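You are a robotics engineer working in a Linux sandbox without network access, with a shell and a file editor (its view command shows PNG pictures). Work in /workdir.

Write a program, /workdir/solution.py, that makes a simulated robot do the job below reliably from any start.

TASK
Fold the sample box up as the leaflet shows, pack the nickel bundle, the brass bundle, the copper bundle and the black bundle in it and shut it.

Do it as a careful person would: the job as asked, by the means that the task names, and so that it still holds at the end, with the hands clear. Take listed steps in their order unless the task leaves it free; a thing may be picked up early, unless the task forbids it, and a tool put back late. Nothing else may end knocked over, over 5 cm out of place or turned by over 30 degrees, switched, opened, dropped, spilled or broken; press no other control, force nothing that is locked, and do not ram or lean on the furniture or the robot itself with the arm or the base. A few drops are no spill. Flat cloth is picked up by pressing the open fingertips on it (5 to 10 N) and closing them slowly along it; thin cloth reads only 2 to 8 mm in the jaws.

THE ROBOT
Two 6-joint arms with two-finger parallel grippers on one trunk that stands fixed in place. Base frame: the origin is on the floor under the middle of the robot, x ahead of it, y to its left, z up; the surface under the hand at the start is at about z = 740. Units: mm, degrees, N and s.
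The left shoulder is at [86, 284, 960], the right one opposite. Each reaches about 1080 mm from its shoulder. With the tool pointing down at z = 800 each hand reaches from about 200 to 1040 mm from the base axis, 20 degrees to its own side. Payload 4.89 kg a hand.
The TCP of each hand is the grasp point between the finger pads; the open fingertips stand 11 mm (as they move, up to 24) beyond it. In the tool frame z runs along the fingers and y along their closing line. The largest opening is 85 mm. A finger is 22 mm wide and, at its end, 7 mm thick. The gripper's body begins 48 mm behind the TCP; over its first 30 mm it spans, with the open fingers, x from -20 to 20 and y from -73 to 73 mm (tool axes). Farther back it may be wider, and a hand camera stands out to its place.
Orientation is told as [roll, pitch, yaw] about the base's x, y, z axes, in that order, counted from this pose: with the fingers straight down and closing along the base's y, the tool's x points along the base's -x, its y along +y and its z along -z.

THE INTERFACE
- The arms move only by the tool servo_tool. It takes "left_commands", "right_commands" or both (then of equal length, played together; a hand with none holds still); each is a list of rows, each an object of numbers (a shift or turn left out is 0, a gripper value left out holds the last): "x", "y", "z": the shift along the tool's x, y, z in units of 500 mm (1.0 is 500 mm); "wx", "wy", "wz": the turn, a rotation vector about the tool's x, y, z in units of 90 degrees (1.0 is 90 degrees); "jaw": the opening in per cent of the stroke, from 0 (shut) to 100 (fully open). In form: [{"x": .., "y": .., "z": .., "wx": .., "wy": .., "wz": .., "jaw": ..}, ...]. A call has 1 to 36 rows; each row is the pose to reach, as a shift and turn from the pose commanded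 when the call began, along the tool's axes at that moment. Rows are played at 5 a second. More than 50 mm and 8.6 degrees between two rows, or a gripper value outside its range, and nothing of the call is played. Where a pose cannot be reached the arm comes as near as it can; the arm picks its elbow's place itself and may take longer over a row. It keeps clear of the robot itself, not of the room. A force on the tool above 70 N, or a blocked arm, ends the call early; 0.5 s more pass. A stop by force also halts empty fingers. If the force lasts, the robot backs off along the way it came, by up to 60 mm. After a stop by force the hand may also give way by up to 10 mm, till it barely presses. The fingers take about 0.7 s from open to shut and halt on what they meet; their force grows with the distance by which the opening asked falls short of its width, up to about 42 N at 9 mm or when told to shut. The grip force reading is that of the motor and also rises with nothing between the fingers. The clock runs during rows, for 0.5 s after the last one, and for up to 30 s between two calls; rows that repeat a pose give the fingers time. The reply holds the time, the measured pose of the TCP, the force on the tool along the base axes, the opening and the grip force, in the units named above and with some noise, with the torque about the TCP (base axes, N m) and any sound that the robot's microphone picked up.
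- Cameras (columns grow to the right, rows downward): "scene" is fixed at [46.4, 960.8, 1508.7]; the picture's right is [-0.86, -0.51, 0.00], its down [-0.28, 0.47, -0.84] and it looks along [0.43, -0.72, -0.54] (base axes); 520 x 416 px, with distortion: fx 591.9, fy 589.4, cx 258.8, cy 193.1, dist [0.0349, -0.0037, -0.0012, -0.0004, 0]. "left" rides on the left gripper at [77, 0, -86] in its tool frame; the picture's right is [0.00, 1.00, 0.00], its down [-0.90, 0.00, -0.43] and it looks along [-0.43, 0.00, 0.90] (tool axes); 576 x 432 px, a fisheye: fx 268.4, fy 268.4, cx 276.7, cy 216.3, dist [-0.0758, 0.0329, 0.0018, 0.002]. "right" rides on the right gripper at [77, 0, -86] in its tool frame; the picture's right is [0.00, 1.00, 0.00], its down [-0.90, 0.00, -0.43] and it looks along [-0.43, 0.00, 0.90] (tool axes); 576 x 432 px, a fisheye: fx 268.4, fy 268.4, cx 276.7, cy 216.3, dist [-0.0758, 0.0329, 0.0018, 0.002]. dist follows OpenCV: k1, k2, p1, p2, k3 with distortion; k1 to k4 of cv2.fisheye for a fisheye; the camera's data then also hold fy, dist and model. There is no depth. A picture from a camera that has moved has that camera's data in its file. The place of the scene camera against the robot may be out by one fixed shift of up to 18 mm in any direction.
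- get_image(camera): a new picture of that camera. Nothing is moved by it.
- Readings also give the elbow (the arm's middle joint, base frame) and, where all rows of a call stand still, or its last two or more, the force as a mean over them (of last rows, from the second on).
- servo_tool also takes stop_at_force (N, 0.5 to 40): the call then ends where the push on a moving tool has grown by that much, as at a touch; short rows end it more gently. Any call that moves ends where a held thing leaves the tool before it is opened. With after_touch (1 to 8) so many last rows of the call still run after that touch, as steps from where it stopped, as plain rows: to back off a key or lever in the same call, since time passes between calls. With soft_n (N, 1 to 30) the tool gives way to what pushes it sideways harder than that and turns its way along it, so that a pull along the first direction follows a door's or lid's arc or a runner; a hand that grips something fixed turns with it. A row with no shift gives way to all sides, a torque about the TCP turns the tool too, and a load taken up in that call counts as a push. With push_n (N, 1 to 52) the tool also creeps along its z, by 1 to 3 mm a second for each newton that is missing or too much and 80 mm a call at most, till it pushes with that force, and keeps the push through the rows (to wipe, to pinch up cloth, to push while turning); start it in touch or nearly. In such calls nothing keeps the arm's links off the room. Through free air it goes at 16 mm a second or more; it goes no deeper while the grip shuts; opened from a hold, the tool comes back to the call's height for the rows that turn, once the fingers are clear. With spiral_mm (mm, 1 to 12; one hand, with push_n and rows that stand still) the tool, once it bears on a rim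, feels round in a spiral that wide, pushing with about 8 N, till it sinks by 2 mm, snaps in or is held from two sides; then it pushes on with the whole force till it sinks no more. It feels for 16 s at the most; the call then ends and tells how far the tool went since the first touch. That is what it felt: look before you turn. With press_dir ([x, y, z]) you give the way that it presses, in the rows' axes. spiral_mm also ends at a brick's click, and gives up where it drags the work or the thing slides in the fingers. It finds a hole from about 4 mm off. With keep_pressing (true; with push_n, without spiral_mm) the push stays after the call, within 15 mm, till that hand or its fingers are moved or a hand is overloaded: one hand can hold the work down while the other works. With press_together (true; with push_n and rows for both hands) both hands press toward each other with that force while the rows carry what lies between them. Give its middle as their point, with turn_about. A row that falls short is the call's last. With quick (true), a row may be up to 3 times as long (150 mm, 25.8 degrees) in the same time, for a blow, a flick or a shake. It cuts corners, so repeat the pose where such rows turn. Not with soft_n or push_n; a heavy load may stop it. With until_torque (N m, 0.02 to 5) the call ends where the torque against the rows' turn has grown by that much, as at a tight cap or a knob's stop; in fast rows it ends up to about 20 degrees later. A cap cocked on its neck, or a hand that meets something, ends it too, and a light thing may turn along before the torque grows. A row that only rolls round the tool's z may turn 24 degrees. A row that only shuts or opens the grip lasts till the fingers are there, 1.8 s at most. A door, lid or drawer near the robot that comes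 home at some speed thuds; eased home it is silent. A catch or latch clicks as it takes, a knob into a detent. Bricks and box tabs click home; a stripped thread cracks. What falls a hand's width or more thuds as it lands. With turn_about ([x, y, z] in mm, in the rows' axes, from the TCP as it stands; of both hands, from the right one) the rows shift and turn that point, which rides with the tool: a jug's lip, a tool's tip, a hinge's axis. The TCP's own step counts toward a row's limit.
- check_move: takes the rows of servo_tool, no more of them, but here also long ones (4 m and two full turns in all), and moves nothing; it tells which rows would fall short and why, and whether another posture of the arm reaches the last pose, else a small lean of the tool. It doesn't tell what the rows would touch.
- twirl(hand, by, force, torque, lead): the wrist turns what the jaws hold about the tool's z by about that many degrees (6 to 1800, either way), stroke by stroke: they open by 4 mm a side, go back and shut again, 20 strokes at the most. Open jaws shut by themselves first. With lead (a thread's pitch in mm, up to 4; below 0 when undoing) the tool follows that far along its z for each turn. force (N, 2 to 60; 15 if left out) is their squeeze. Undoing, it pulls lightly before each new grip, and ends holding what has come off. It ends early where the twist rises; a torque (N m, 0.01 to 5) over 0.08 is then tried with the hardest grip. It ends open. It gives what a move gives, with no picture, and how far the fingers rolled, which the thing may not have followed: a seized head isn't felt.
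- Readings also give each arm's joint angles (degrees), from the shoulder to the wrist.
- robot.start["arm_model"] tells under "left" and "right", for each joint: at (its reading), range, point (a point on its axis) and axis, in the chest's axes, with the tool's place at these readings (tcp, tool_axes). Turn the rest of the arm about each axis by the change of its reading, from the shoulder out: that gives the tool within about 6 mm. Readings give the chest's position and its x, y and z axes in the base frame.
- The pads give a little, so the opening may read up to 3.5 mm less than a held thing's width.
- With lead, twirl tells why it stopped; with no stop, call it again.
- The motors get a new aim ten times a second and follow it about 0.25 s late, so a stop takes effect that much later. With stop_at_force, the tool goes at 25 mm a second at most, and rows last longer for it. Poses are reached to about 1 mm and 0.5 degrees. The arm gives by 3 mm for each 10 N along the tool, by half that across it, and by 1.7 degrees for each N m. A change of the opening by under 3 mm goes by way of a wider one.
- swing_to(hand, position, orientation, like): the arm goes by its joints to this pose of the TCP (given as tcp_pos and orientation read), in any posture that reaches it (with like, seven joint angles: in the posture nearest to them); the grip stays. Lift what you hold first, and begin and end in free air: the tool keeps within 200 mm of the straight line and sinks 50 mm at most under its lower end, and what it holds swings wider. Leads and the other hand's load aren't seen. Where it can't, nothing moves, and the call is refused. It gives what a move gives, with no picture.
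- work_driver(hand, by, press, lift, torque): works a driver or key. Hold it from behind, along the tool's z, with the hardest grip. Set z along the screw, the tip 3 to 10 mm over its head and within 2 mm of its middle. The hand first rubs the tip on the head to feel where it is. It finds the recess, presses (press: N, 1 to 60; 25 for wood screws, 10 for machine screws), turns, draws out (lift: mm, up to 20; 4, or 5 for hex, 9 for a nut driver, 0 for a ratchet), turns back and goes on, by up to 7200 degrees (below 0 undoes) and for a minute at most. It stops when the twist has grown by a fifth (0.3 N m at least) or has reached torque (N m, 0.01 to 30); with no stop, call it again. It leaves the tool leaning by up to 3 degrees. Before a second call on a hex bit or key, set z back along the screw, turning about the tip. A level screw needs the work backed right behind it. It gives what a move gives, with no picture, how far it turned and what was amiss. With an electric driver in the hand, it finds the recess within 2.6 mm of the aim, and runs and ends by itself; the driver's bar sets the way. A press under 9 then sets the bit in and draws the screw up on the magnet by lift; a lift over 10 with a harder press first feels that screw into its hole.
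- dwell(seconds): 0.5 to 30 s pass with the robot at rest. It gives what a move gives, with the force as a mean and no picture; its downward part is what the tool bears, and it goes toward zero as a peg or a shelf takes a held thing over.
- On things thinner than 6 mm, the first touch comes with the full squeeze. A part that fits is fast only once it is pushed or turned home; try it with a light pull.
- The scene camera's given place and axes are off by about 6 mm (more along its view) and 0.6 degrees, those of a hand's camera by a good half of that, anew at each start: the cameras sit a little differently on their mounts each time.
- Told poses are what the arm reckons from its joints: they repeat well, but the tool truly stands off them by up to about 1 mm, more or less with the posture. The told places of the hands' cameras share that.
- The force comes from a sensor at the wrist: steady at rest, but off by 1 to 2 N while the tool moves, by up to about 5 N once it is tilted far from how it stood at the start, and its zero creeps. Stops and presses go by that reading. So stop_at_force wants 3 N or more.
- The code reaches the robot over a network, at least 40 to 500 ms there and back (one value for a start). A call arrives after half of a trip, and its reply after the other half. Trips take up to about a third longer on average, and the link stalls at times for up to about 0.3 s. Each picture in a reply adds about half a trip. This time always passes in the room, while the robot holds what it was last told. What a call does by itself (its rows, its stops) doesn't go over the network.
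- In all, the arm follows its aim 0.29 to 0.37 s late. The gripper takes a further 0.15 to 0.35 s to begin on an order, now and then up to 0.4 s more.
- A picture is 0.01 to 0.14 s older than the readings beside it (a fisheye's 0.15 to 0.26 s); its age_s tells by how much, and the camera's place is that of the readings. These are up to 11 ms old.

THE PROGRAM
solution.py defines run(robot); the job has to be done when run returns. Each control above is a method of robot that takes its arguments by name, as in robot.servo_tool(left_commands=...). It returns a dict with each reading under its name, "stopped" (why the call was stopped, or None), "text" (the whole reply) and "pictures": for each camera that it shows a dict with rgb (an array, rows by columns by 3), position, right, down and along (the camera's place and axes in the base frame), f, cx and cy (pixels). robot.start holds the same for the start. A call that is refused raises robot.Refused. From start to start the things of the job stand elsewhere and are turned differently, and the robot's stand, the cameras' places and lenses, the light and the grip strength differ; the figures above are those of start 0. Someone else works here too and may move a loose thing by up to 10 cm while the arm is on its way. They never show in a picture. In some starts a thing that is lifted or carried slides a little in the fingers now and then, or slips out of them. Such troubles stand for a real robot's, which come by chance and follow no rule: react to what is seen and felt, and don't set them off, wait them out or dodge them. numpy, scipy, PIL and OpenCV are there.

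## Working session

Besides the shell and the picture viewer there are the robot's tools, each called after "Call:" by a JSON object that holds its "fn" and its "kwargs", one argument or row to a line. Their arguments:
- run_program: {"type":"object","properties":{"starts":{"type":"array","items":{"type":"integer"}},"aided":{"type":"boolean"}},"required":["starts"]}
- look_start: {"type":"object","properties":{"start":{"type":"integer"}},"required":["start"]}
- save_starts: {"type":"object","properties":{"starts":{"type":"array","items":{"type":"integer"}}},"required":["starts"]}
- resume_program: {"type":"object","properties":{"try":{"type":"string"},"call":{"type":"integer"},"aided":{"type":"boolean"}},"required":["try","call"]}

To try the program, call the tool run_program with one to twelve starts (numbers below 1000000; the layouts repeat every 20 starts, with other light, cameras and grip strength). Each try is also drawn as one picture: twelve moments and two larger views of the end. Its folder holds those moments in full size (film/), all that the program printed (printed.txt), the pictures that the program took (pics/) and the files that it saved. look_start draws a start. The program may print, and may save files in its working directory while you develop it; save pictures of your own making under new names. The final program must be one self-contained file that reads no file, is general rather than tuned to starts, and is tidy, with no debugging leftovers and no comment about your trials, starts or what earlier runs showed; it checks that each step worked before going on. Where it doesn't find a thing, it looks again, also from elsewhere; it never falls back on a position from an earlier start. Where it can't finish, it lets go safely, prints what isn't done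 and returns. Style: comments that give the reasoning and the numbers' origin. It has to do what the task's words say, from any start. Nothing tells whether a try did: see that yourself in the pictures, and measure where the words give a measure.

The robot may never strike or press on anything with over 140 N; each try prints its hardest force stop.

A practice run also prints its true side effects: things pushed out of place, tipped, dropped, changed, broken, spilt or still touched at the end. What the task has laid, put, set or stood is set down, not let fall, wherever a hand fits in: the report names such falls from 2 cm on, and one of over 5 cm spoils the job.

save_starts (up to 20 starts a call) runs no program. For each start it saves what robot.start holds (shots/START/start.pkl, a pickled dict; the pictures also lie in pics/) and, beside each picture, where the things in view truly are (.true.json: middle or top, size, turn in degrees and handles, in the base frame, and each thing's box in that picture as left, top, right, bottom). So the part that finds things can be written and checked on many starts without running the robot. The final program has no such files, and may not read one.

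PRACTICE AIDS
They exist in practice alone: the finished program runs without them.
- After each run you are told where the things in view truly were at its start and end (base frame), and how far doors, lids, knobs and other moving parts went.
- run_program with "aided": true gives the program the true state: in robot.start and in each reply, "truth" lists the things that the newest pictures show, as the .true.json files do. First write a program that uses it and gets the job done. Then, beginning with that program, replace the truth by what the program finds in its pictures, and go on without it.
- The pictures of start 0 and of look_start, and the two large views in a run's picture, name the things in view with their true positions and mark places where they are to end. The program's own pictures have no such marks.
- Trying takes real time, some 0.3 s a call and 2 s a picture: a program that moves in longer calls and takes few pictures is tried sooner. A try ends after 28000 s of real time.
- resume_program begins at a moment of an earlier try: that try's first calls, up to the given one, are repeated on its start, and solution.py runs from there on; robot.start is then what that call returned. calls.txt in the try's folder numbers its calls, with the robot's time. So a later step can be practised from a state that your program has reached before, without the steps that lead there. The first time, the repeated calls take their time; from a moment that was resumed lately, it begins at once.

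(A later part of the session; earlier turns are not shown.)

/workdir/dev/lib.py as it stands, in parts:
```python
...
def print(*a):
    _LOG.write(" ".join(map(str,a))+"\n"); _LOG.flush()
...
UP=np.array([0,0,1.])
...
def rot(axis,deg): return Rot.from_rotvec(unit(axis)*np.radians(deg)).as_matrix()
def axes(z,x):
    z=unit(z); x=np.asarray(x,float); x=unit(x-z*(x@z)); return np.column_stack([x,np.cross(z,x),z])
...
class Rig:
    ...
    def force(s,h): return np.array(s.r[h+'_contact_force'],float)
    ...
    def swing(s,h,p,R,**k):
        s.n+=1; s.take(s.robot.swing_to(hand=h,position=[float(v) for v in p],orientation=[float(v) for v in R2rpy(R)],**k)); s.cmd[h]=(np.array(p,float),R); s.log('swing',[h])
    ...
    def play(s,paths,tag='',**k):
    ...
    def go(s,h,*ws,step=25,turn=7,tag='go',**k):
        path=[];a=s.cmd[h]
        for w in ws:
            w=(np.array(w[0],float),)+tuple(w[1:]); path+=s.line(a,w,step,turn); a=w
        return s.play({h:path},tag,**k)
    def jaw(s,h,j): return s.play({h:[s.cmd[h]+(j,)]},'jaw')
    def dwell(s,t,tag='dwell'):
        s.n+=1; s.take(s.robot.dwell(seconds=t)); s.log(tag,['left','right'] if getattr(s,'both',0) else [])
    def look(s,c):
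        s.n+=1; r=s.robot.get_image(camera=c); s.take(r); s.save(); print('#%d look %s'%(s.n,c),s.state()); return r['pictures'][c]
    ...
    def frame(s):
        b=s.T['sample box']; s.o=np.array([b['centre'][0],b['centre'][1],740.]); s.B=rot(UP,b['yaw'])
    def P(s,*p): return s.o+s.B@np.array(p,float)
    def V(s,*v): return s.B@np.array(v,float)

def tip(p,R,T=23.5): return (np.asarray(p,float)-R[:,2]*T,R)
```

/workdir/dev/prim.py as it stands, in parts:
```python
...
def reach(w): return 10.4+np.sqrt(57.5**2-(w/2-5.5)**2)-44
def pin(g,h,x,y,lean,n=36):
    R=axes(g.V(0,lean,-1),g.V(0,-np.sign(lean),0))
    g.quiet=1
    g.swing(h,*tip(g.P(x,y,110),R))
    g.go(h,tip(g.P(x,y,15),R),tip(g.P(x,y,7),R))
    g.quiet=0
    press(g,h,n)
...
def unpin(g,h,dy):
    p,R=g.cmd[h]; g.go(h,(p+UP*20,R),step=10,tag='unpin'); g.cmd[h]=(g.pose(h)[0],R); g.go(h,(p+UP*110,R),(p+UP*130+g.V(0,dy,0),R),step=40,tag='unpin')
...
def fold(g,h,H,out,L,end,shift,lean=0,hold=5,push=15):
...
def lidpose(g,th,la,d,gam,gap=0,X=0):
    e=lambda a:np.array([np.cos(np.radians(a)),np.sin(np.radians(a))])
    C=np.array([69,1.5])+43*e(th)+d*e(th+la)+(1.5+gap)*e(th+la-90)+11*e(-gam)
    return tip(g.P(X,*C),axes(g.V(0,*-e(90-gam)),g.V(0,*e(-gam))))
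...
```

```bash
cd /workdir; ./L; ./M
```

```text
/workdir/runs/023_start14/
#184 404s/134 unpin | L e(0.0,0.1,-14.9) F(-0.0,-0.9,0.0) j0 | LS=88 RS=88 LBE=89 RBE=87 WT=79 IW=100 LW=102 RW=102 FLAP=103 box=398,60,742,y-179,t0  
#185 406s/136 unpin | L e(1.0,-0.1,0.8) F(-0.2,-0.9,0.9) j0 |   
#188 411s/142 press | L e(-0.6,0.0,0.6) F(6.6,-2.4,35.8) j0 | FW=89 box=399,60,741,y-179,t0  
edge z 0.1 f 9.8 at -1.1 cmd -3.5 2
#195 422s/159 lift | R e(-0.2,1.7,1.5) F(0.1,6.4,2.8) j0 | LID=39 box=399,61,741,y-179,t0  
#196 424s/161 rel | R e(-0.1,0.2,-0.2) F(0.1,0.6,-0.1) j0 | LID=11  
#197 426s/165 go | R e(-0.8,-0.5,0.4) F(-1.5,2.3,0.4) j0 |   
#198 428s/167 0,9 | R e(-0.4,-0.2,-0.1) F(-1.6,2.7,-0.1) j0 | LID=12  
#199 430s/170 5,18 | R e(0.1,-0.1,0.0) F(-1.4,2.4,-0.3) j0 | LID=21  
#200 432s/174 20,20 | R e(-0.1,0.4,0.5) F(-1.6,2.5,-0.9) j0 | LID=32 RW=101  
#201 434s/177 35,20 | R e(0.4,0.4,0.1) F(-1.4,3.1,-0.3) j0 | LID=42 box=400,61,741,y-179,t0  
#202 436s/180 50,20 | R e(-0.2,0.5,0.5) F(-0.8,3.1,-0.1) j0 | LID=56  
#203 438s/183 70,22 | R e(-0.3,0.6,0.5) F(-1.4,3.2,-0.6) j0 | LID=79 LW=101  
#204 440s/187 90,28 | R e(0.3,0.9,1.4) F(-1.5,3.9,0.9) j0 | LBE=142 RBE=142 LID=89 LW=105 RW=106  
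#205 447s/195 dwell | RBE=141 LW=106  
#206 450s/201 rel | R e(0.4,-0.2,0.3) F(-1.4,1.6,0.5) j0 | LBE=89 RBE=88 LID=50 LW=102 RW=102  
#207 look scene 
#208 look left 
#209 452s/206 unpin | L e(0.5,-0.2,-12.5) F(-0.6,-1.5,0.7) j0 | LID=49 box=399,61,741,y-179,t0  
#210 454s/207 unpin | L e(0.2,-0.1,0.2) F(-0.7,-0.3,0.5) j0 | BW=17  
#211 457s/210 go | L e(-0.3,0.2,0.2) F(-0.5,-1.0,0.3) j0 | box=399,60,741,y-179,t0  
#212 462s/217 50 | R e(-0.6,0.7,1.3) F(-0.4,1.8,1.4) j0 | LBE=155 RBE=154 BW=48 LID=95 LW=111 RW=111 box=401,56,755,y-178,t12  
#213 464s/221 60 | R e(-0.7,0.2,1.2) F(0.9,1.3,0.9) j0 | RBE=161 LID=104 LW=110 RW=110 box=400,57,750,y-178,t7  
#214 466s/224 68 | R e(-0.8,0.7,1.3) F(-0.2,0.5,0.9) j0 | RBE=164 LID=112 LW=109 RW=109 box=400,60,741,y-179,t0  
#215 look left 
#216 468s/228 74 | R e(-0.9,-0.1,1.2) F(-0.2,0.8,1.1) j0 | RBE=168 LID=118 LW=108  
#217 469s/231 80 | R e(-0.4,0.4,1.3) F(-0.2,1.0,1.6) j0 | RBE=172 LID=124 LW=106 RW=106  
#218 look left 
#219 471s/235 86 | R e(-0.5,-0.6,6.0) F(2.5,1.0,11.8) j0 | LID=125 LW=114 RW=114  
#220 472s/237 91 | R e(-0.5,-1.1,12.4) F(4.9,3.3,26.9) j0 | FW=90 WT=77 IW=102 LID=126 LW=120 RW=120  
#221 474s/239 94 | R e(-0.4,-2.7,13.4) F(6.4,-3.1,27.3) j0 | WT=72 IW=107 LID=127 LW=125 RW=125  
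#222 482s/250 dwell | LS=84 RS=84 FW=85 WT=40 IW=80 LID=130 LW=118 RW=118 box=400,54,741,y-179,t0  
#223 485s/255 up | R e(-0.1,0.5,0.5) F(0.3,0.2,-0.6) j0 | LS=80 RS=80 RBE=104 FW=55 WT=39 IW=72 LID=80 LW=102 RW=102 box=400,40,742,y-179,t0  
#224 489s/260 dwell |   
#225 look scene BW=23
#226 look left 
#227 look right LFE=85 RFE=85
230_scene.png
256_scene.png
257_left.png
264_left.png
267_left.png
275_scene.png
276_left.png
277_right.png
```

```bash
cd /workdir/dev; cat >> prim.py <<'EOF'
def wingswing(g,h,s,upto=60):
    out=rot([0,1,0],-s*12)@np.array([0,0,1.])
    z=-(out*np.cos(np.radians(45))+np.array([0,1,0])*np.sin(np.radians(45)))
    R=axes(z,[0,1,0]); c=np.array([s*72,188,1.5])+out*20
    def W(th,back=0):
        Q=rot([1,0,0],th); H=np.array([0,69,1.5])
        return tip(g.P(*(H+Q@(c-z*back-H))),g.B@Q@R)
    g.jaw(h,30)
    g.swing(h,*W(0,110))
    g.go(h,W(0,0),step=15)
    g.jaw(h,0)
    g.play({h:[W(t) for t in np.arange(3,31,3)]},'swing')
    g.play({h:[W(t) for t in np.arange(33,upto+1,3)]},'swing')
    g.dwell(2)
    g.play({h:[W(t) for t in np.arange(upto-5,29,-5)]},'back')
    g.jaw(h,30)
    g.go(h,W(30,60),step=15,tag='out')
EOF
cat > e13.py <<'EOF'
def run(robot):
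    g=Rig(robot); g.frame(); h='right'
    g.both=0
    wingswing(g,h,-1)
    g.jaw(h,0)
    g.look('scene')
    p,R=g.cmd[h]
    g.go(h,(p+g.V(0,120,20),R),lidpose(g,22,0,190,35),lidpose(g,22,0,115,35),tag='under')
    for th,la,d in ((40,0,112),(60,0,105),(80,0,100),(90,3,100),(90,15,100),(90,28,100)):
        g.go(h,lidpose(g,th,la,d,35),step=8,tag='%d,%d'%(th,la))
    g.look('scene')
    g.dwell(6)
    g.go(h,lidpose(g,80,10,100,35),lidpose(g,45,5,100,35),step=15,tag='rel')
    g.look('scene'); g.look('left')
    unpin(g,'left',-60)
EOF
./mk -r 023 188 prim.py e13.py
```

```text
(no output)
```

Call:
{"fn": "resume_program", "kwargs": {
  "try": "runs/023_start14",
  "call": 188,
  "aided": true
}}

```text
start 14: the program ran to its end; ended at 464 s after 26 calls; force stops 0; side effects: none; picture: runs/024_start14/film.png
truly, at the start (base frame, mm): sample box middle [409.0, 65.0, 741.0], turned -180.0 degrees; nickel bundle middle [597.0, 134.0, 749.0], turned 169.0 degrees; sample box inside top [409.0, 64.0, 743.0], turned -180.0 degrees; brass bundle middle [594.0, -41.0, 749.0], turned 129.0 degrees; copper bundle middle [669.0, -220.0, 749.0], turned 159.0 degrees; black bundle middle [597.0, -122.0, 749.0], turned 66.0 degrees; sample box left front ear middle [507.0, 158.0, 741.0], turned to -0.0 degrees (shut 90.0, open 0.0); box leaflet middle [825.0, -53.0, 873.0], turned -85.0 degrees; green tray middle [710.0, -510.0, 755.0], turned -90.0 degrees; sample box inner wall middle [409.0, 205.0, 741.0], turned to 0.0 degrees (shut 90.0, open 0.0); sample box left lid wing middle [497.0, -114.0, 741.0], turned to 0.0 degrees (shut 90.0, open 0.0); sample box left side middle [507.0, 65.0, 741.0], turned to 0.0 degrees (shut 90.0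, open 0.0); sample box wall top middle [409.0, 181.0, 741.0], turned to -0.0 degrees (shut 90.0, open 0.0); sample box front wall middle [409.0, 156.0, 741.0], turned to -0.0 degrees (shut 90.0, open 0.0); sample box lid flap middle [409.0, -192.0, 741.0], turned to 0.0 degrees (shut 90.0, open 0.0); sample box left back ear middle [507.0, -25.0, 741.0], turned to 0.0 degrees (shut 90.0, open 0.0)
truly, at the end (base frame, mm): sample box middle [400.0, 61.0, 741.0], turned -179.0 degrees; nickel bundle middle [597.0, 134.0, 749.0], turned 169.0 degrees; sample box inside top [400.0, 59.0, 743.0], turned -179.0 degrees; brass bundle middle [594.0, -41.0, 749.0], turned 129.0 degrees; copper bundle middle [669.0, -220.0, 749.0], turned 159.0 degrees; black bundle middle [597.0, -122.0, 749.0], turned 66.0 degrees; sample box lid flap middle [403.0, -88.0, 888.0], turned to 101.7 degrees (shut 90.0, open 0.0); sample box lid middle [403.0, -71.0, 828.0], turned to 11.9 degrees (shut 90.0, open 0.0); sample box right lid wing middle [334.0, -60.0, 838.0], turned to 101.4 degrees (shut 90.0, open 0.0); sample box left lid wing middle [471.0, -57.0, 838.0], turned to 101.4 degrees (shut 90.0, open 0.0); sample box wall top middle [398.0, 127.0, 785.0], turned to 79.0 degrees (shut 90.0, open 0.0); sample box inner wall middle [398.0, 123.0, 765.0], turned to 99.8 degrees (shut 90.0, open 0.0); sample box front wall middle [398.0, 130.0, 763.0], turned to 89.4 degrees (shut 90.0, open 0.0); sample box back wall middle [402.0, -23.0, 757.0], turned to 47.1 degrees (shut 90.0, open 0.0); sample box right back ear middle [349.0, -7.0, 764.0], turned to 87.7 degrees (shut 90.0, open 0.0); sample box left back ear middle [454.0, -4.0, 764.0], turned to 89.2 degrees (shut 90.0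, open 0.0)
truly, parts that move: sample box left front ear turns from 90 (shut) to 0 (open) degrees: -0 at the start, -0 to -0 on the way, -0 at the end; sample box inner wall turns from 90 (shut) to 0 (open) degrees: 0 at the start, 0 to 99.8 on the way, 99.8 at the end; sample box left lid wing turns from 90 (shut) to 0 (open) degrees: 0 at the start, 0 to 102.6 on the way, 101.4 at the end; sample box left side turns from 90 (shut) to 0 (open) degrees: 0 at the start, 0 to 88.5 on the way, 88.5 at the end; sample box wall top turns from 90 (shut) to 0 (open) degrees: -0 at the start, -0 to 79.1 on the way, 79 at the end; sample box front wall turns from 90 (shut) to 0 (open) degrees: -0 at the start, -0 to 89.4 on the way, 89.4 at the end; sample box lid flap turns from 90 (shut) to 0 (open) degrees: 0 at the start, 0 to 102.9 on the way, 101.7 at the end; sample box left back ear turns from 90 (shut) to 0 (open) degrees: 0 at the start, 0 to 90.1 on the way, 89.2 at the end
```

```bash
cd /workdir; ./L; ./M
```

```text
/workdir/runs/024_start14/
#189 413s/18 jaw | R e(-0.4,0.4,0.5) F(0.3,0.3,-0.4) j26 | LS=88 RS=88 LBE=89 RBE=87 LW=102 RW=102 FLAP=103 box=399,60,741,y-179,t0  
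#190 415s/23 swing | R e(0.4,-0.1,-0.2) F(-1.7,2.4,-0.7) j26 |   
#191 417s/27 go | R e(0.0,-0.4,0.2) F(-1.7,2.5,0.2) j26 |   
#192 419s/30 jaw | R e(0.2,0.1,0.6) F(-3.9,2.3,1.5) j3 | LW=103  
#193 422s/38 swing | R e(0.1,0.4,-0.6) F(0.2,3.1,-3.0) j3 | BW=27 LID=4 LW=102  
#194 424s/46 swing | R e(0.5,0.8,-0.2) F(-1.2,1.1,-4.3) j3 | BW=58 LID=2  
#195 427s/52 dwell |   
#196 429s/57 back | R e(-0.1,-0.3,1.2) F(-1.8,2.1,0.7) j3 | BW=30 LID=0  
#197 431s/59 jaw | R e(0.5,-0.2,0.4) F(-0.2,0.6,0.0) j26 | BW=25  
#198 432s/62 out | R e(-0.0,0.5,0.7) F(-0.6,0.8,-0.8) j26 | box=400,60,741,y-179,t0  
#199 434s/65 jaw | R e(0.4,0.4,0.8) F(-0.3,0.6,-0.6) j0 |   
#200 look scene FW=89 WT=79 IW=100
#201 438s/74 under | R e(0.4,-0.0,0.5) F(-1.2,1.8,0.2) j0 | RW=101  
#202 440s/78 40,0 | R e(0.4,-0.1,0.2) F(-1.7,2.3,0.0) j0 | LID=3  
#203 442s/81 60,0 | R e(0.4,0.0,0.1) F(-2.0,2.5,-0.3) j0 | LID=7  
#204 445s/85 80,0 | R e(0.5,0.0,0.2) F(-1.5,3.0,-0.2) j0 | BW=74 LID=9  
#205 446s/88 90,3 | R e(0.9,0.0,0.1) F(-1.5,2.9,0.5) j0 | BW=86 LID=8  
#206 448s/91 90,15 | R e(0.3,0.5,0.1) F(-1.8,3.6,0.0) j0 | BW=91 LID=14  
#207 449s/93 90,28 | R e(0.3,1.0,0.4) F(-1.7,6.6,0.8) j0 | LID=26 LW=101 FLAP=102  
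#208 look scene LBE=90
#209 456s/104 dwell |   
#210 460s/108 rel | R e(0.6,0.1,0.1) F(-1.5,1.6,0.3) j0 | LBE=89 RBE=88 LID=12  
#211 look scene 
#212 look left 
#213 462s/114 unpin | L e(0.5,-0.1,-12.0) F(-0.2,-1.1,0.7) j0 | box=400,61,741,y-179,t0  
#214 464s/116 unpin | L e(0.1,-0.5,-0.6) F(-0.2,-0.4,0.8) j0 | BW=47  
250_scene.png
258_scene.png
261_scene.png
262_left.png
```

```bash
cd /workdir/dev; cat >> prim.py <<'EOF'
def pack(g,h,name,X):
    t=g.T[name+' bundle']; c=np.array(t['centre'],float); c[2]=740
    a=rot(UP,t['yaw'])@np.array([0,1,0.])
    if a@g.V(0.3,-1,0)<0: a=-a
    R=axes(-UP,a); T=reach(17)
    g.jaw(h,50)
    g.swing(h,*tip(c+UP*130,R,T))
    g.look(h)
    g.go(h,tip(c+UP*6,R,T),step=20); f0=g.force(h)
    g.jaw(h,0)
    g.go(h,tip(c+UP*130,R,T),step=25); g.dwell(0.5)
    print('weight',g.force(h)-f0,g.r[h+'_opening'],g.r[h+'_grasp_force'])
    R=axes(-UP,g.V(0,-1,0))
    g.go(h,tip(g.P(X,0,130),R,T),step=35,turn=8)
    g.go(h,tip(g.P(X,0,32),R,T),step=25)
    g.look(h)
    g.go(h,tip(g.P(X,0,7),R,T),step=4,stop_at_force=4)
    g.jaw(h,21.5/.85)
    g.go(h,tip(g.P(X,0,130),R,T),step=20)
    t=g.T[name+' bundle']; print(name,(np.array(t['centre'])-g.o)@g.B,t['yaw'])
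EOF
cat > e14.py <<'EOF'
def run(robot):
    g=Rig(robot); g.frame(); h='right'
    p,R=g.cmd[h]
    g.go(h,(p+g.V(0,150,100),R),step=40)
    for n,X in(('nickel',-40),('brass',40),('copper',-13.3),('black',13.3)):
        pack(g,'left',n,X)
    g.look('left'); g.frame()
    R=axes(g.V(0,0.5,-1),g.V(0,-1,0))
    g.jaw('left',0)
    g.go('left',tip(g.P(0,-95,110),R),tip(g.P(0,-95,25),R),tip(g.P(0,-81,25),R),step=20)
    g.go(h,lidpose(g,40,10,100,35),step=40)
    g.go(h,lidpose(g,70,10,100,35),lidpose(g,88,15,100,35),lidpose(g,88,35,100,35),lidpose(g,88,50,100,15),step=10,tag='50')
    for la in (60,68,74,80,86,90):
        g.go(h,lidpose(g,89,la,100,0),step=4,tag='%d'%la)
        if la in(68,80): g.look('left')
        if g.force(h)[2]>15: break
    g.dwell(8)
    p,R=g.cmd[h]; g.go(h,(p+UP*80,R),step=10,tag='up')
    g.dwell(3)
    g.look('scene'); g.look('left'); g.look('right')
EOF
./mk -r 024 214 prim.py e14.py
```

```text
(no output)
```

Call:
{"fn": "resume_program", "kwargs": {
  "try": "runs/024_start14",
  "call": 214,
  "aided": true
}}

```text
start 14: the program ran to its end; ended at 593 s after 72 calls; force stops 0; side effects: sample box lid is still touched; picture: runs/025_start14/film.png
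truly, at the start (base frame, mm): sample box middle [409.0, 65.0, 741.0], turned -180.0 degrees; nickel bundle middle [597.0, 134.0, 749.0], turned 169.0 degrees; sample box inside top [409.0, 64.0, 743.0], turned -180.0 degrees; brass bundle middle [594.0, -41.0, 749.0], turned 129.0 degrees; copper bundle middle [669.0, -220.0, 749.0], turned 159.0 degrees; black bundle middle [597.0, -122.0, 749.0], turned 66.0 degrees; sample box left front ear middle [507.0, 158.0, 741.0], turned to -0.0 degrees (shut 90.0, open 0.0); box leaflet middle [825.0, -53.0, 873.0], turned -85.0 degrees; green tray middle [710.0, -510.0, 755.0], turned -90.0 degrees; sample box inner wall middle [409.0, 205.0, 741.0], turned to 0.0 degrees (shut 90.0, open 0.0); sample box left lid wing middle [497.0, -114.0, 741.0], turned to 0.0 degrees (shut 90.0, open 0.0); sample box left side middle [507.0, 65.0, 741.0], turned to 0.0 degrees (shut 90.0, open 0.0); sample box wall top middle [409.0, 181.0, 741.0], turned to -0.0 degrees (shut 90.0, open 0.0); sample box front wall middle [409.0, 156.0, 741.0], turned to -0.0 degrees (shut 90.0, open 0.0); sample box lid flap middle [409.0, -192.0, 741.0], turned to 0.0 degrees (shut 90.0, open 0.0); sample box left back ear middle [507.0, -25.0, 741.0], turned to 0.0 degrees (shut 90.0, open 0.0)
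truly, at the end (base frame, mm): sample box middle [399.0, 60.0, 741.0], turned -179.0 degrees; nickel bundle middle [447.0, 62.0, 752.0], turned -178.0 degrees; brass bundle middle [360.0, 60.0, 752.0], turned -180.0 degrees; copper bundle middle [414.0, 61.0, 752.0], turned -179.0 degrees; black bundle middle [387.0, 61.0, 752.0], turned 1.0 degrees; sample box wall top middle [398.0, 126.0, 785.0], turned to 78.9 degrees (shut 90.0, open 0.0); sample box front wall middle [398.0, 130.0, 763.0], turned to 89.4 degrees (shut 90.0, open 0.0); sample box inner wall middle [398.0, 122.0, 764.0], turned to 99.9 degrees (shut 90.0, open 0.0); sample box lid flap middle [399.0, 88.0, 851.0], turned to 101.6 degrees (shut 90.0, open 0.0); sample box lid middle [399.0, 31.0, 825.0], turned to 62.0 degrees (shut 90.0, open 0.0); sample box right lid wing middle [330.0, 43.0, 814.0], turned to 101.4 degrees (shut 90.0, open 0.0); sample box left lid wing middle [468.0, 44.0, 814.0], turned to 101.4 degrees (shut 90.0, open 0.0); sample box right side middle [322.0, 60.0, 763.0], turned to 88.9 degrees (shut 90.0, open 0.0); sample box left side middle [476.0, 61.0, 763.0], turned to 88.9 degrees (shut 90.0, open 0.0); sample box back wall middle [400.0, -13.0, 763.0], turned to 78.0 degrees (shut 90.0, open 0.0); box leaflet middle [825.0, -53.0, 873.0], turned -85.0 degrees
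truly, parts that move: sample box left front ear turns from 90 (shut) to 0 (open) degrees: -0 at the start, -0 to 89.5 on the way, 89.5 at the end; sample box inner wall turns from 90 (shut) to 0 (open) degrees: 0 at the start, 0 to 99.9 on the way, 99.9 at the end; sample box left lid wing turns from 90 (shut) to 0 (open) degrees: 0 at the start, 0 to 102.6 on the way, 101.4 at the end; sample box left side turns from 90 (shut) to 0 (open) degrees: 0 at the start, 0 to 88.9 on the way, 88.9 at the end; sample box wall top turns from 90 (shut) to 0 (open) degrees: -0 at the start, -0 to 79.2 on the way, 78.9 at the end; sample box front wall turns from 90 (shut) to 0 (open) degrees: -0 at the start, -0 to 89.4 on the way, 89.4 at the end; sample box lid flap turns from 90 (shut) to 0 (open) degrees: 0 at the start, 0 to 102.9 on the way, 101.6 at the end; sample box left back ear turns from 90 (shut) to 0 (open) degrees: 0 at the start, 0 to 89.2 on the way, 89.2 at the end
```

```bash
cd /workdir; ./L; ./M
```

```text
/workdir/runs/025_start14/
#215 465s/108 go | R e(0.6,0.2,0.4) F(-1.6,1.7,-0.3) j0 | LS=88 RS=88 LBE=89 RBE=88 FW=89 WT=79 IW=100 BW=47 LW=101 FLAP=102 box=400,61,741,y-179,t0  
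#216 467s/110 jaw | L e(-0.7,0.0,-0.3) F(-0.5,-0.7,0.6) j42 |   
#217 469s/112 swing | L e(-0.6,0.4,-0.3) F(0.3,-0.2,-0.2) j42 | LID=12 RW=101  
#218 look left 
#219 472s/117 go | L e(-0.9,0.3,0.3) F(0.5,0.8,-0.1) j42 |   
#220 473s/119 jaw | L e(-0.9,0.2,0.3) F(0.9,0.1,-0.3) j17 |   
#221 475s/121 go | L e(-0.6,-0.1,0.1) F(0.0,0.3,-2.1) j17 |   
#222 476s/122 dwell |   
weight [ 0.3  0.6 -1.8] 17.3 31.6
#223 478s/125 go | L e(0.1,-0.3,0.1) F(-0.3,-0.2,-1.5) j17 |   
#224 480s/127 go | L e(-0.3,0.0,-0.3) F(0.1,0.8,-1.8) j17 |   
#225 look left 
#226 483s/132 go | L e(-0.4,0.1,2.4) F(0.8,-0.0,-1.7) j17 |  STOP in row 7 (left hand): the force on the tool changed by as much 
#227 485s/135 jaw | L e(0.0,0.1,-0.3) F(0.2,0.4,0.4) j22 |   
#228 487s/137 go | L e(0.2,-0.2,-0.0) F(0.4,-0.2,0.1) j22 |   
nickel [-40.   -0.3  12. ] -179.0
#229 488s/138 jaw | L e(0.1,-0.1,-0.1) F(0.2,-0.1,0.0) j43 |   
#230 490s/140 swing | L e(-0.8,0.1,-0.3) F(0.8,-0.3,0.1) j43 |   
#231 look left 
#232 493s/144 go | L e(-0.7,0.3,-0.3) F(0.8,0.3,0.2) j43 |   
#233 495s/146 jaw | L e(-0.5,0.1,-0.3) F(1.2,0.1,0.4) j18 |   
#234 497s/149 go | L e(-0.5,-0.3,-0.2) F(0.5,-0.2,-2.5) j18 |   
#235 498s/150 dwell |   
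weight [ 0.5  0.7 -2.5] 17.7 31.5
#236 501s/154 go | L e(-0.7,-0.2,-0.5) F(-0.0,-0.2,-1.1) j18 |   
#237 503s/157 go | L e(-0.5,0.1,-0.3) F(0.5,-0.0,-1.7) j17 |   
#238 look left 
#239 506s/162 go | L e(-0.8,0.0,1.6) F(-0.2,0.1,-1.2) j17 |  STOP in row 7 (left hand): the force on the tool changed by as much 
#240 507s/163 jaw | L e(-0.1,0.0,0.2) F(0.2,0.7,0.0) j22 |   
#241 509s/165 go | L e(0.4,-0.4,0.3) F(0.3,-0.3,-0.8) j22 |   
brass [39.   0.3 12. ] -179.0
#242 511s/168 jaw | L e(0.4,-0.4,0.2) F(0.6,-0.2,-0.4) j43 |   
#243 514s/171 swing | L e(-1.1,0.1,-0.4) F(0.7,0.8,-0.1) j43 |   
#244 look left 
#245 516s/175 go | L e(-0.3,-0.2,0.1) F(1.0,0.5,0.4) j43 |   
#246 518s/177 jaw | L e(-0.3,-0.2,0.1) F(0.4,0.4,0.3) j17 |   
#247 520s/181 go | L e(-0.8,0.0,0.1) F(0.4,0.2,-2.0) j17 |   
#248 521s/182 dwell |   
weight [ 1.1  0.4 -2.1] 17.3 32.0
#249 524s/187 go | L e(-0.2,-0.1,-0.3) F(0.2,0.7,-1.9) j17 | LW=102 box=399,60,741,y-179,t0  
#250 526s/191 go | L e(-0.6,-0.2,-0.4) F(0.3,0.2,-1.8) j17 | BW=46  
#251 look left 
#252 528s/197 go | L e(-0.9,0.3,8.1) F(-0.3,0.2,-1.1) j17 |  STOP in row 7 (left hand): the force on the tool changed by as much 
#253 530s/199 jaw | L e(-0.1,0.0,0.1) F(0.1,-0.3,0.5) j22 |   
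#254 532s/201 go | L e(1.3,-0.4,0.2) F(0.7,-0.0,-0.1) j22 |   
copper [-14.    0.2  12. ] -179.0
#255 534s/203 jaw | L e(1.3,-0.4,-0.3) F(0.4,-0.0,0.2) j43 |   
#256 536s/205 swing | L e(-0.8,0.3,-0.1) F(0.2,-0.0,0.4) j43 |   
#257 look left LFE=90
#258 539s/210 go | L e(-0.2,0.1,0.2) F(0.6,0.3,0.6) j43 |   
#259 540s/212 jaw | L e(-0.3,0.0,-0.5) F(0.5,-0.0,0.3) j17 |   
#260 542s/216 go | L e(-0.2,0.0,-0.5) F(-0.2,0.7,-2.0) j17 |   
#261 544s/218 dwell |   
weight [ 0.3 -0.3 -2.6] 17.3 31.6
#262 546s/223 go | L e(-0.6,-0.5,-0.4) F(0.1,-0.2,-1.5) j17 |   
#263 548s/225 go | L e(-0.5,-0.4,-0.3) F(0.9,0.2,-1.6) j17 |   
#264 look left 
#265 550s/232 go | L e(-0.7,-0.0,8.1) F(0.6,0.1,-2.1) j17 |  STOP in row 7 (left hand): the force on the tool changed by as much 
#266 552s/233 jaw | L e(0.0,0.0,0.3) F(0.6,-0.3,-0.1) j22 |   
#267 554s/236 go | L e(0.3,0.6,0.2) F(0.4,-0.4,-0.5) j22 |   
black [13.  -0.2 12. ] 1.0
#268 look left 
#269 556s/240 jaw | L e(0.3,0.6,-0.0) F(0.7,-0.2,0.1) j0 |   
#270 559s/245 go | L e(0.4,-0.3,0.1) F(-0.0,-1.0,0.3) j0 |   
#271 561s/248 go | R e(1.2,-0.2,0.6) F(-2.0,2.3,0.0) j0 |   
#272 566s/257 50 | R e(1.9,1.0,0.6) F(0.1,1.9,0.8) j0 | BW=91 LID=46 LW=101  
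#273 568s/263 60 | R e(2.1,0.3,0.7) F(0.1,1.1,1.4) j0 | LID=58  
#274 570s/267 68 | R e(2.1,-0.1,0.5) F(0.5,1.0,0.7) j0 | LID=66  
#275 look left 
#276 572s/272 74 | R e(1.7,0.0,0.1) F(0.7,1.1,1.1) j0 | LID=72  
#277 574s/275 80 | R e(2.1,0.1,-0.2) F(0.4,-0.2,0.9) j0 | LID=78  
#278 look left 
#279 576s/279 86 | R e(2.0,-0.1,-0.3) F(0.3,1.1,0.9) j0 | LS=89 RS=89 LID=84  
#280 577s/282 90 | R e(2.0,0.3,-0.3) F(-0.2,-0.1,1.0) j0 | BW=90 LID=89  
#281 586s/294 dwell |   
#282 588s/298 up | R e(2.4,0.7,-0.6) F(0.6,0.3,-0.1) j0 | BW=78 LID=62  
#283 592s/303 dwell |   
#284 look scene 
#285 look left 
#286 look right 
271_left.png
278_left.png
285_left.png
292_left.png
299_left.png
306_left.png
313_left.png
320_left.png
324_left.png
332_left.png
335_left.png
341_scene.png
342_left.png
343_right.png
```

```bash
cd /workdir; ./M 5 6 8 9 10 11 12 13 7
```

```text
306_left.png
313_left.png
324_left.png
332_left.png
335_left.png
341_scene.png
342_left.png
343_right.png
320_left.png
```

View /workdir/pics/t.png

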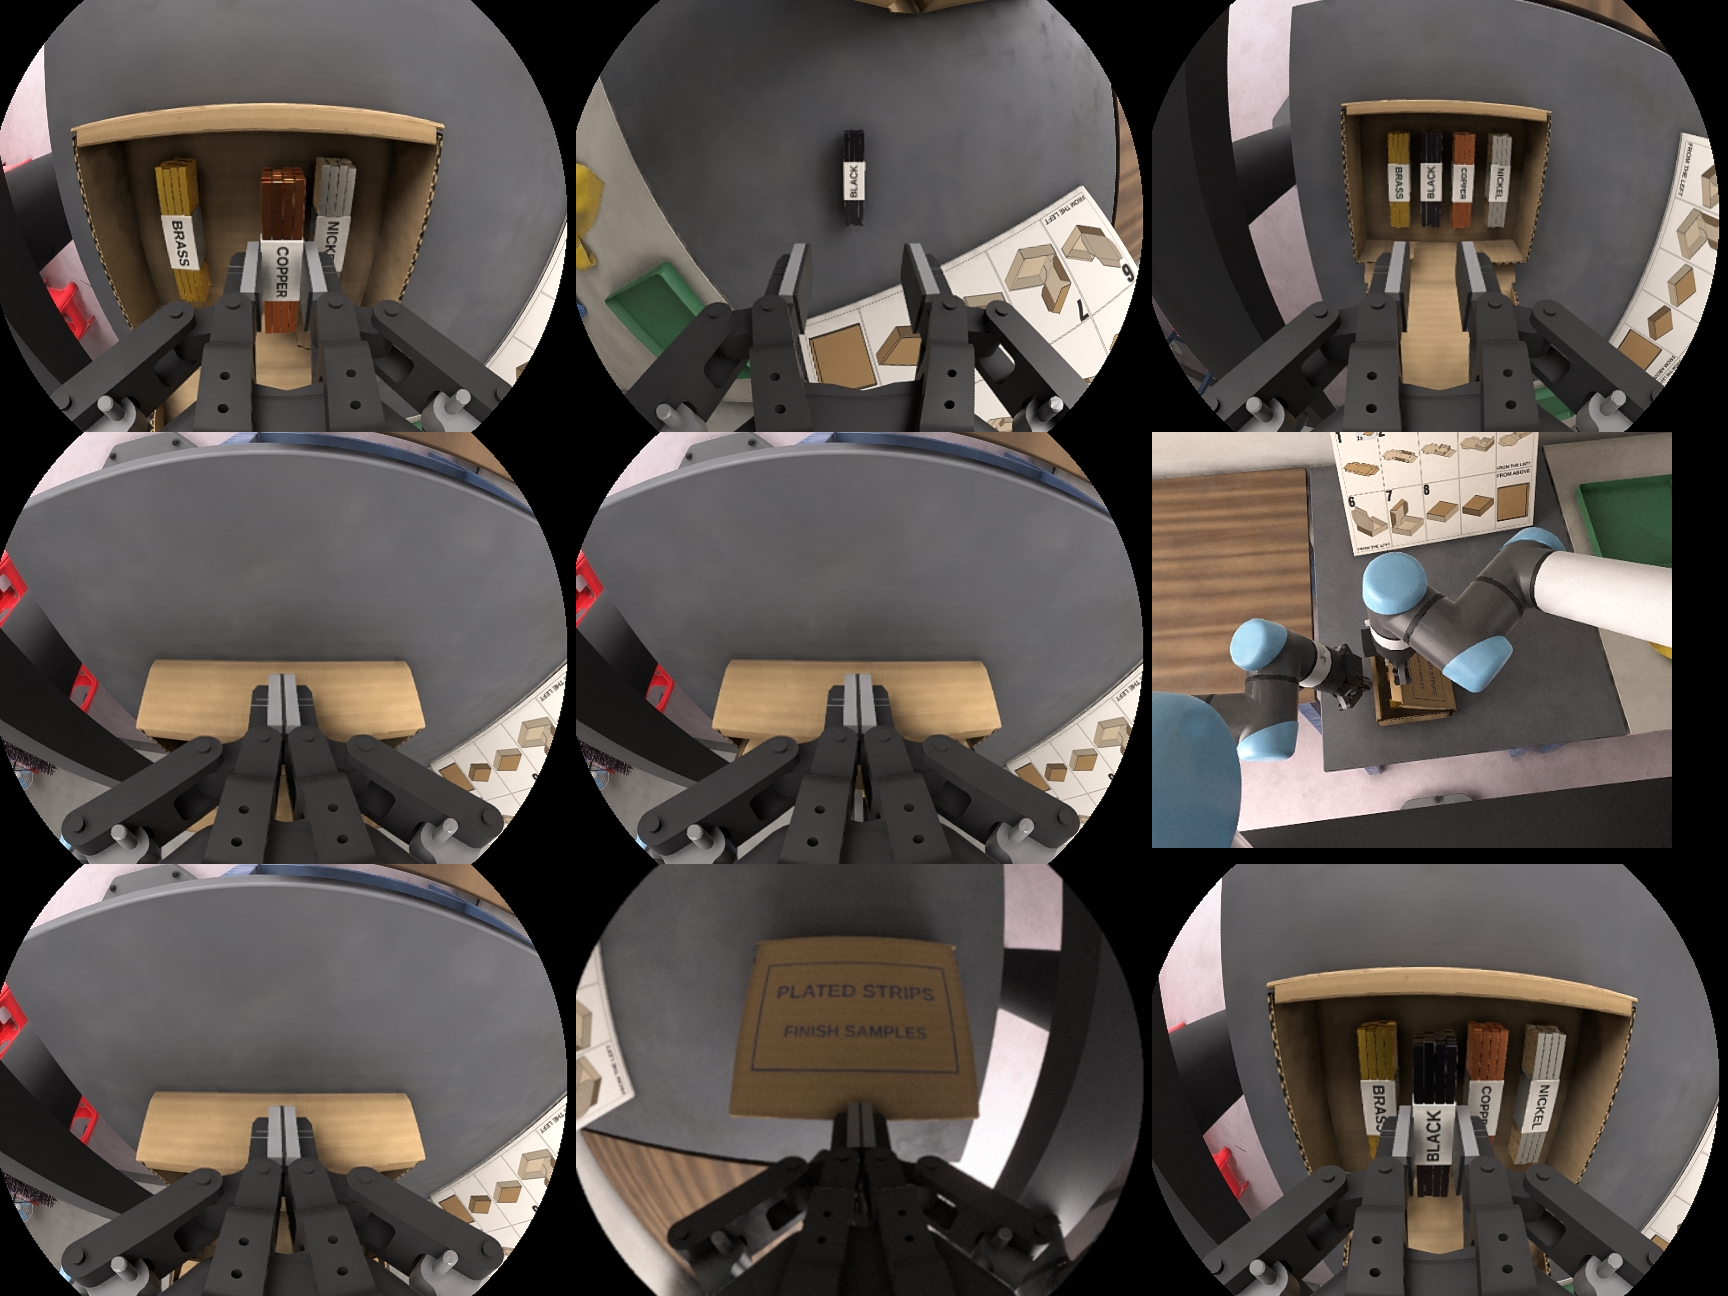

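```bash
cd /workdir/dev; cat > e15.py <<'EOF'
def run(robot):
    g=Rig(robot); g.frame(); h='right'
    p,R=g.cmd[h]
    for d in (1.5,3,4.5,6,8,11):
        g.go(h,(p-UP*d,R),step=1,tag='d%.1f'%d)
        print([ (k,g.new['sample box '+k]['now']) for k in('lid','back wall','lid flap') if 'sample box '+k in g.new])
    g.dwell(3)
    for d in (3,6,10,20,40,80): g.go(h,(p+UP*d,R),step=5,tag='up%d'%d)
    g.dwell(3)
    g.look('scene'); g.look('right')
EOF
./mk -r 025 280 prim.py e15.py
```

```text
(no output)
```

Call:
{"fn": "resume_program", "kwargs": {
  "try": "runs/025_start14",
  "call": 280,
  "aided": true
}}

```text
start 14: the program ran to its end; ended at 603 s after 16 calls; force stops 0; side effects: sample box lid is still touched; picture: runs/026_start14/film.png
truly, at the start (base frame, mm): sample box middle [409.0, 65.0, 741.0], turned -180.0 degrees; nickel bundle middle [597.0, 134.0, 749.0], turned 169.0 degrees; sample box inside top [409.0, 64.0, 743.0], turned -180.0 degrees; brass bundle middle [594.0, -41.0, 749.0], turned 129.0 degrees; copper bundle middle [669.0, -220.0, 749.0], turned 159.0 degrees; black bundle middle [597.0, -122.0, 749.0], turned 66.0 degrees; sample box left front ear middle [507.0, 158.0, 741.0], turned to -0.0 degrees (shut 90.0, open 0.0); box leaflet middle [825.0, -53.0, 873.0], turned -85.0 degrees; green tray middle [710.0, -510.0, 755.0], turned -90.0 degrees; sample box inner wall middle [409.0, 205.0, 741.0], turned to 0.0 degrees (shut 90.0, open 0.0); sample box left lid wing middle [497.0, -114.0, 741.0], turned to 0.0 degrees (shut 90.0, open 0.0); sample box left side middle [507.0, 65.0, 741.0], turned to 0.0 degrees (shut 90.0, open 0.0); sample box wall top middle [409.0, 181.0, 741.0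], turned to -0.0 degrees (shut 90.0, open 0.0); sample box front wall middle [409.0, 156.0, 741.0], turned to -0.0 degrees (shut 90.0, open 0.0); sample box lid flap middle [409.0, -192.0, 741.0], turned to 0.0 degrees (shut 90.0, open 0.0); sample box left back ear middle [507.0, -25.0, 741.0], turned to 0.0 degrees (shut 90.0, open 0.0)
truly, at the end (base frame, mm): sample box middle [399.0, 60.0, 741.0], turned -179.0 degrees; nickel bundle middle [447.0, 62.0, 752.0], turned -178.0 degrees; brass bundle middle [360.0, 60.0, 752.0], turned -180.0 degrees; copper bundle middle [414.0, 61.0, 752.0], turned -179.0 degrees; black bundle middle [387.0, 61.0, 752.0], turned 1.0 degrees; sample box wall top middle [398.0, 126.0, 785.0], turned to 78.9 degrees (shut 90.0, open 0.0); sample box front wall middle [398.0, 130.0, 763.0], turned to 89.4 degrees (shut 90.0, open 0.0); sample box inner wall middle [398.0, 122.0, 764.0], turned to 100.0 degrees (shut 90.0, open 0.0); sample box lid flap middle [399.0, 87.0, 852.0], turned to 101.9 degrees (shut 90.0, open 0.0); sample box lid middle [399.0, 31.0, 825.0], turned to 61.9 degrees (shut 90.0, open 0.0); sample box right lid wing middle [330.0, 42.0, 815.0], turned to 101.4 degrees (shut 90.0, open 0.0); sample box left lid wing middle [468.0, 44.0, 815.0], turned to 101.4 degrees (shut 90.0, open 0.0); sample box right side middle [322.0, 60.0, 763.0], turned to 89.5 degrees (shut 90.0, open 0.0); sample box left side middle [476.0, 61.0, 763.0], turned to 89.5 degrees (shut 90.0, open 0.0); sample box back wall middle [400.0, -14.0, 763.0], turned to 77.5 degrees (shut 90.0, open 0.0); sample box right back ear middle [347.0, -7.0, 763.0], turned to 88.6 degrees (shut 90.0, open 0.0)
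truly, parts that move: sample box left front ear turns from 90 (shut) to 0 (open) degrees: -0 at the start, -0 to -0 on the way, -0 at the end; sample box inner wall turns from 90 (shut) to 0 (open) degrees: 0 at the start, 0 to 100 on the way, 100 at the end; sample box left lid wing turns from 90 (shut) to 0 (open) degrees: 0 at the start, 0 to 101.6 on the way, 101.4 at the end; sample box left side turns from 90 (shut) to 0 (open) degrees: 0 at the start, 0 to 89.5 on the way, 89.5 at the end; sample box wall top turns from 90 (shut) to 0 (open) degrees: -0 at the start, -0 to 79 on the way, 78.9 at the end; sample box front wall turns from 90 (shut) to 0 (open) degrees: -0 at the start, -0 to 89.4 on the way, 89.4 at the end; sample box lid flap turns from 90 (shut) to 0 (open) degrees: 0 at the start, 0 to 101.9 on the way, 101.9 at the end; sample box left back ear turns from 90 (shut) to 0 (open) degrees: 0 at the start, 0 to 89.2 on the way, 89.2 at the end
```

```bash
cd /workdir; ./L; ./M
```

```text
/workdir/runs/026_start14/
#281 578s/145 d1.5 | R e(2.0,-0.0,-0.1) F(-0.1,0.4,1.2) j0 | LS=89 RS=89 FW=89 WT=79 IW=100 BW=90 LID=89 LW=101 RW=101 FLAP=102 box=399,60,741,y-179,t0  
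[('lid', 89.3), ('back wall', 90.5), ('lid flap', 101.6)]
#282 580s/148 d3.0 | R e(1.9,0.1,-0.4) F(0.1,0.1,1.7) j0 | LID=91  
[('lid', 90.6), ('back wall', 90.5), ('lid flap', 101.6)]
#283 581s/150 d4.5 | R e(1.9,-0.2,0.1) F(-0.0,-0.1,1.4) j0 |   
[('lid', 91.4), ('back wall', 90.5), ('lid flap', 101.6)]
#284 582s/152 d6.0 | R e(2.0,-0.0,0.2) F(0.1,0.2,1.8) j0 | BW=91 LID=93  
[('lid', 92.6), ('back wall', 90.6), ('lid flap', 101.6)]
#285 583s/154 d8.0 | R e(2.0,-0.0,1.7) F(0.4,0.4,5.2) j0 | LS=90 RS=90  
[('lid', 92.8), ('back wall', 90.6), ('lid flap', 101.6)]
#286 585s/156 d11.0 | R e(2.1,-0.1,4.1) F(2.1,1.6,12.7) j0 |   
[('lid', 92.8), ('back wall', 90.6), ('lid flap', 101.7)]
#287 589s/161 dwell |   
#288 591s/165 up3 | R e(2.0,0.1,0.5) F(0.3,0.5,-0.3) j0 | BW=90 LID=87  
#289 592s/167 up6 | R e(2.1,0.3,-0.2) F(0.1,0.2,-0.2) j0 | BW=89 LID=86  
#290 593s/169 up10 | R e(2.3,0.3,0.2) F(0.0,0.4,-0.3) j0 | BW=88 LID=85  
#291 594s/171 up20 | R e(2.1,0.4,0.1) F(-0.1,-0.1,-0.1) j0 | BW=86 LID=82  
#292 596s/173 up40 | R e(2.5,-0.0,0.3) F(-0.1,0.4,-0.5) j0 | BW=84 LID=73  
#293 598s/178 up80 | R e(2.3,-0.2,-0.0) F(0.0,0.1,-0.5) j0 | BW=78 LID=62  
#294 602s/183 dwell |   
#295 look scene RBE=89
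#296 look right 
355_scene.png
356_right.png
```

```bash
cd /workdir/dev; cat >> prim.py <<'EOF'
def pack2(g,h,name,X,via=None):
    t=g.T[name+' bundle']; c=np.array(t['centre'],float); c[2]=740
    a=rot(UP,t['yaw'])@np.array([0,1,0.])
    if a@g.V(0.3,-1,0)<0: a=-a
    R=axes(-UP,a); T=reach(17)
    g.quiet=1
    g.swing(h,*tip(c+UP*130,R,T))
    g.go(h,tip(c+UP*100,R,T)+(45,),tip(c+UP*7.5,R,T),step=20)
    g.jaw(h,0)
    R2=axes(-UP,g.V(0,-1,0)); x=X if via is None else via
    g.go(h,tip(c+UP*110,R,T),tip(g.P(x,0,110),R2,T),tip(g.P(x,0,40),R2,T),step=35,turn=8)
    g.quiet=0
    if via is not None:
        g.go(h,tip(g.P(x,0,13.5),R2,T),tip(g.P(X-2,0,13.5),R2,T),tip(g.P(X,0,13.5),R2,T),step=5)
    g.go(h,tip(g.P(X,0,8),R2,T),step=4,stop_at_force=4)
    g.jaw(h,21.5/.85)
    g.go(h,tip(g.P(X,0,130),R2,T),step=20)
    for n in('nickel','brass','copper','black'):
        t=g.T[n+' bundle']; print(n,(np.array(t['centre'])-g.o)@g.B,t['yaw'])
EOF
cat > e16.py <<'EOF'
def run(robot):
    g=Rig(robot); g.frame(); h='right'
    fold(g,'right',g.P(0,240,0),g.V(0,1,0),36,100,g.V(0,0,0),0,hold=0.5)
    unpin(g,'left',-60)
    pin(g,'left',0,-10,0.5)
    g.frame()
    g.quiet=1
    wingswing(g,h,-1)
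    g.jaw(h,0)
    p,R=g.cmd[h]
    g.go(h,(p+g.V(0,120,20),R),lidpose(g,22,0,190,35),lidpose(g,22,0,115,35),tag='under')
    g.quiet=0
    g.go(h,*[lidpose(g,th,la,d,35) for th,la,d in ((40,0,112),(60,0,105),(80,0,100),(90,3,100),(90,25,100))],step=10,tag='raise')
    g.dwell(4)
    g.go(h,lidpose(g,80,10,100,35),lidpose(g,45,5,100,35),step=15,tag='rel')
    p,R=g.cmd[h]
    g.go(h,(p+g.V(0,150,100),R),step=40)
    unpin(g,'left',-60)
    g.frame()
    for n,X,via in(('nickel',-44,None),('brass',-20,-5),('copper',44,None),('black',12,None)):
        pack2(g,'left',n,X,via)
    g.look('left'); g.frame()
    g.jaw('left',0)
EOF
./mk -r 022 170 prim.py e16.py
```

```text
(no output)
```

Call:
{"fn": "resume_program", "kwargs": {
  "try": "runs/022_start14",
  "call": 170,
  "aided": true
}}

```text
start 14: the program ran to its end; ended at 517 s after 64 calls; force stops 0; side effects: none; picture: runs/027_start14/film.png
truly, at the start (base frame, mm): sample box middle [409.0, 65.0, 741.0], turned -180.0 degrees; nickel bundle middle [597.0, 134.0, 749.0], turned 169.0 degrees; sample box inside top [409.0, 64.0, 743.0], turned -180.0 degrees; brass bundle middle [594.0, -41.0, 749.0], turned 129.0 degrees; copper bundle middle [669.0, -220.0, 749.0], turned 159.0 degrees; black bundle middle [597.0, -122.0, 749.0], turned 66.0 degrees; sample box left front ear middle [507.0, 158.0, 741.0], turned to -0.0 degrees (shut 90.0, open 0.0); box leaflet middle [825.0, -53.0, 873.0], turned -85.0 degrees; green tray middle [710.0, -510.0, 755.0], turned -90.0 degrees; sample box inner wall middle [409.0, 205.0, 741.0], turned to 0.0 degrees (shut 90.0, open 0.0); sample box left lid wing middle [497.0, -114.0, 741.0], turned to 0.0 degrees (shut 90.0, open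 0.0); sample box left side middle [507.0, 65.0, 741.0], turned to 0.0 degrees (shut 90.0, open 0.0); sample box wall top middle [409.0, 181.0, 741.0], turned to -0.0 degrees (shut 90.0, open 0.0); sample box front wall middle [409.0, 156.0, 741.0], turned to -0.0 degrees (shut 90.0, open 0.0); sample box lid flap middle [409.0, -192.0, 741.0], turned to 0.0 degrees (shut 90.0, open 0.0); sample box left back ear middle [507.0, -25.0, 741.0], turned to 0.0 degrees (shut 90.0, open 0.0)
truly, at the end (base frame, mm): sample box middle [379.0, 81.0, 741.0], turned 161.0 degrees; nickel bundle middle [430.0, 64.0, 752.0], turned 166.0 degrees; sample box inside top [378.0, 79.0, 743.0], turned 161.0 degrees; brass bundle middle [399.0, 74.0, 752.0], turned 162.0 degrees; copper bundle middle [355.0, 62.0, 752.0], turned -178.0 degrees; black bundle middle [387.0, 61.0, 769.0], turned 1.0 degrees; sample box wall top middle [400.0, 143.0, 785.0], turned to 79.1 degrees (shut 90.0, open 0.0); sample box left back ear middle [408.0, 1.0, 763.0], turned to 89.2 degrees (shut 90.0, open 0.0); sample box left side middle [452.0, 56.0, 763.0], turned to 88.5 degrees (shut 90.0, open 0.0); sample box inner wall middle [399.0, 140.0, 764.0], turned to 99.8 degrees (shut 90.0, open 0.0); sample box right back ear middle [308.0, 34.0, 763.0], turned to 87.6 degrees (shut 90.0, open 0.0); sample box left lid wing middle [398.0, -76.0, 823.0], turned to 101.5 degrees (shut 90.0, open 0.0); sample box front wall middle [401.0, 146.0, 763.0], turned to 89.4 degrees (shut 90.0, open 0.0); sample box back wall middle [351.0, -2.0, 753.0], turned to 33.8 degrees (shut 90.0, open 0.0); sample box lid middle [330.0, -63.0, 809.0], turned to 9.5 degrees (shut 90.0, open 0.0); sample box right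 side middle [306.0, 105.0, 763.0], turned to 88.5 degrees (shut 90.0, open 0.0)
truly, parts that move: sample box left front ear turns from 90 (shut) to 0 (open) degrees: -0 at the start, -0 to -0 on the way, -0 at the end; sample box inner wall turns from 90 (shut) to 0 (open) degrees: 0 at the start, 0 to 99.8 on the way, 99.8 at the end; sample box left lid wing turns from 90 (shut) to 0 (open) degrees: 0 at the start, 0 to 172 on the way, 101.5 at the end; sample box left side turns from 90 (shut) to 0 (open) degrees: 0 at the start, 0 to 88.6 on the way, 88.5 at the end; sample box wall top turns from 90 (shut) to 0 (open) degrees: -0 at the start, -0 to 79.4 on the way, 79.1 at the end; sample box front wall turns from 90 (shut) to 0 (open) degrees: -0 at the start, -0 to 89.4 on the way, 89.4 at the end; sample box lid flap turns from 90 (shut) to 0 (open) degrees: 0 at the start, 0 to 98.7 on the way, 54.2 at the end; sample box left back ear turns from 90 (shut) to 0 (open) degrees: 0 at the start, 0 to 89.2 on the way, 89.2 at the end
```

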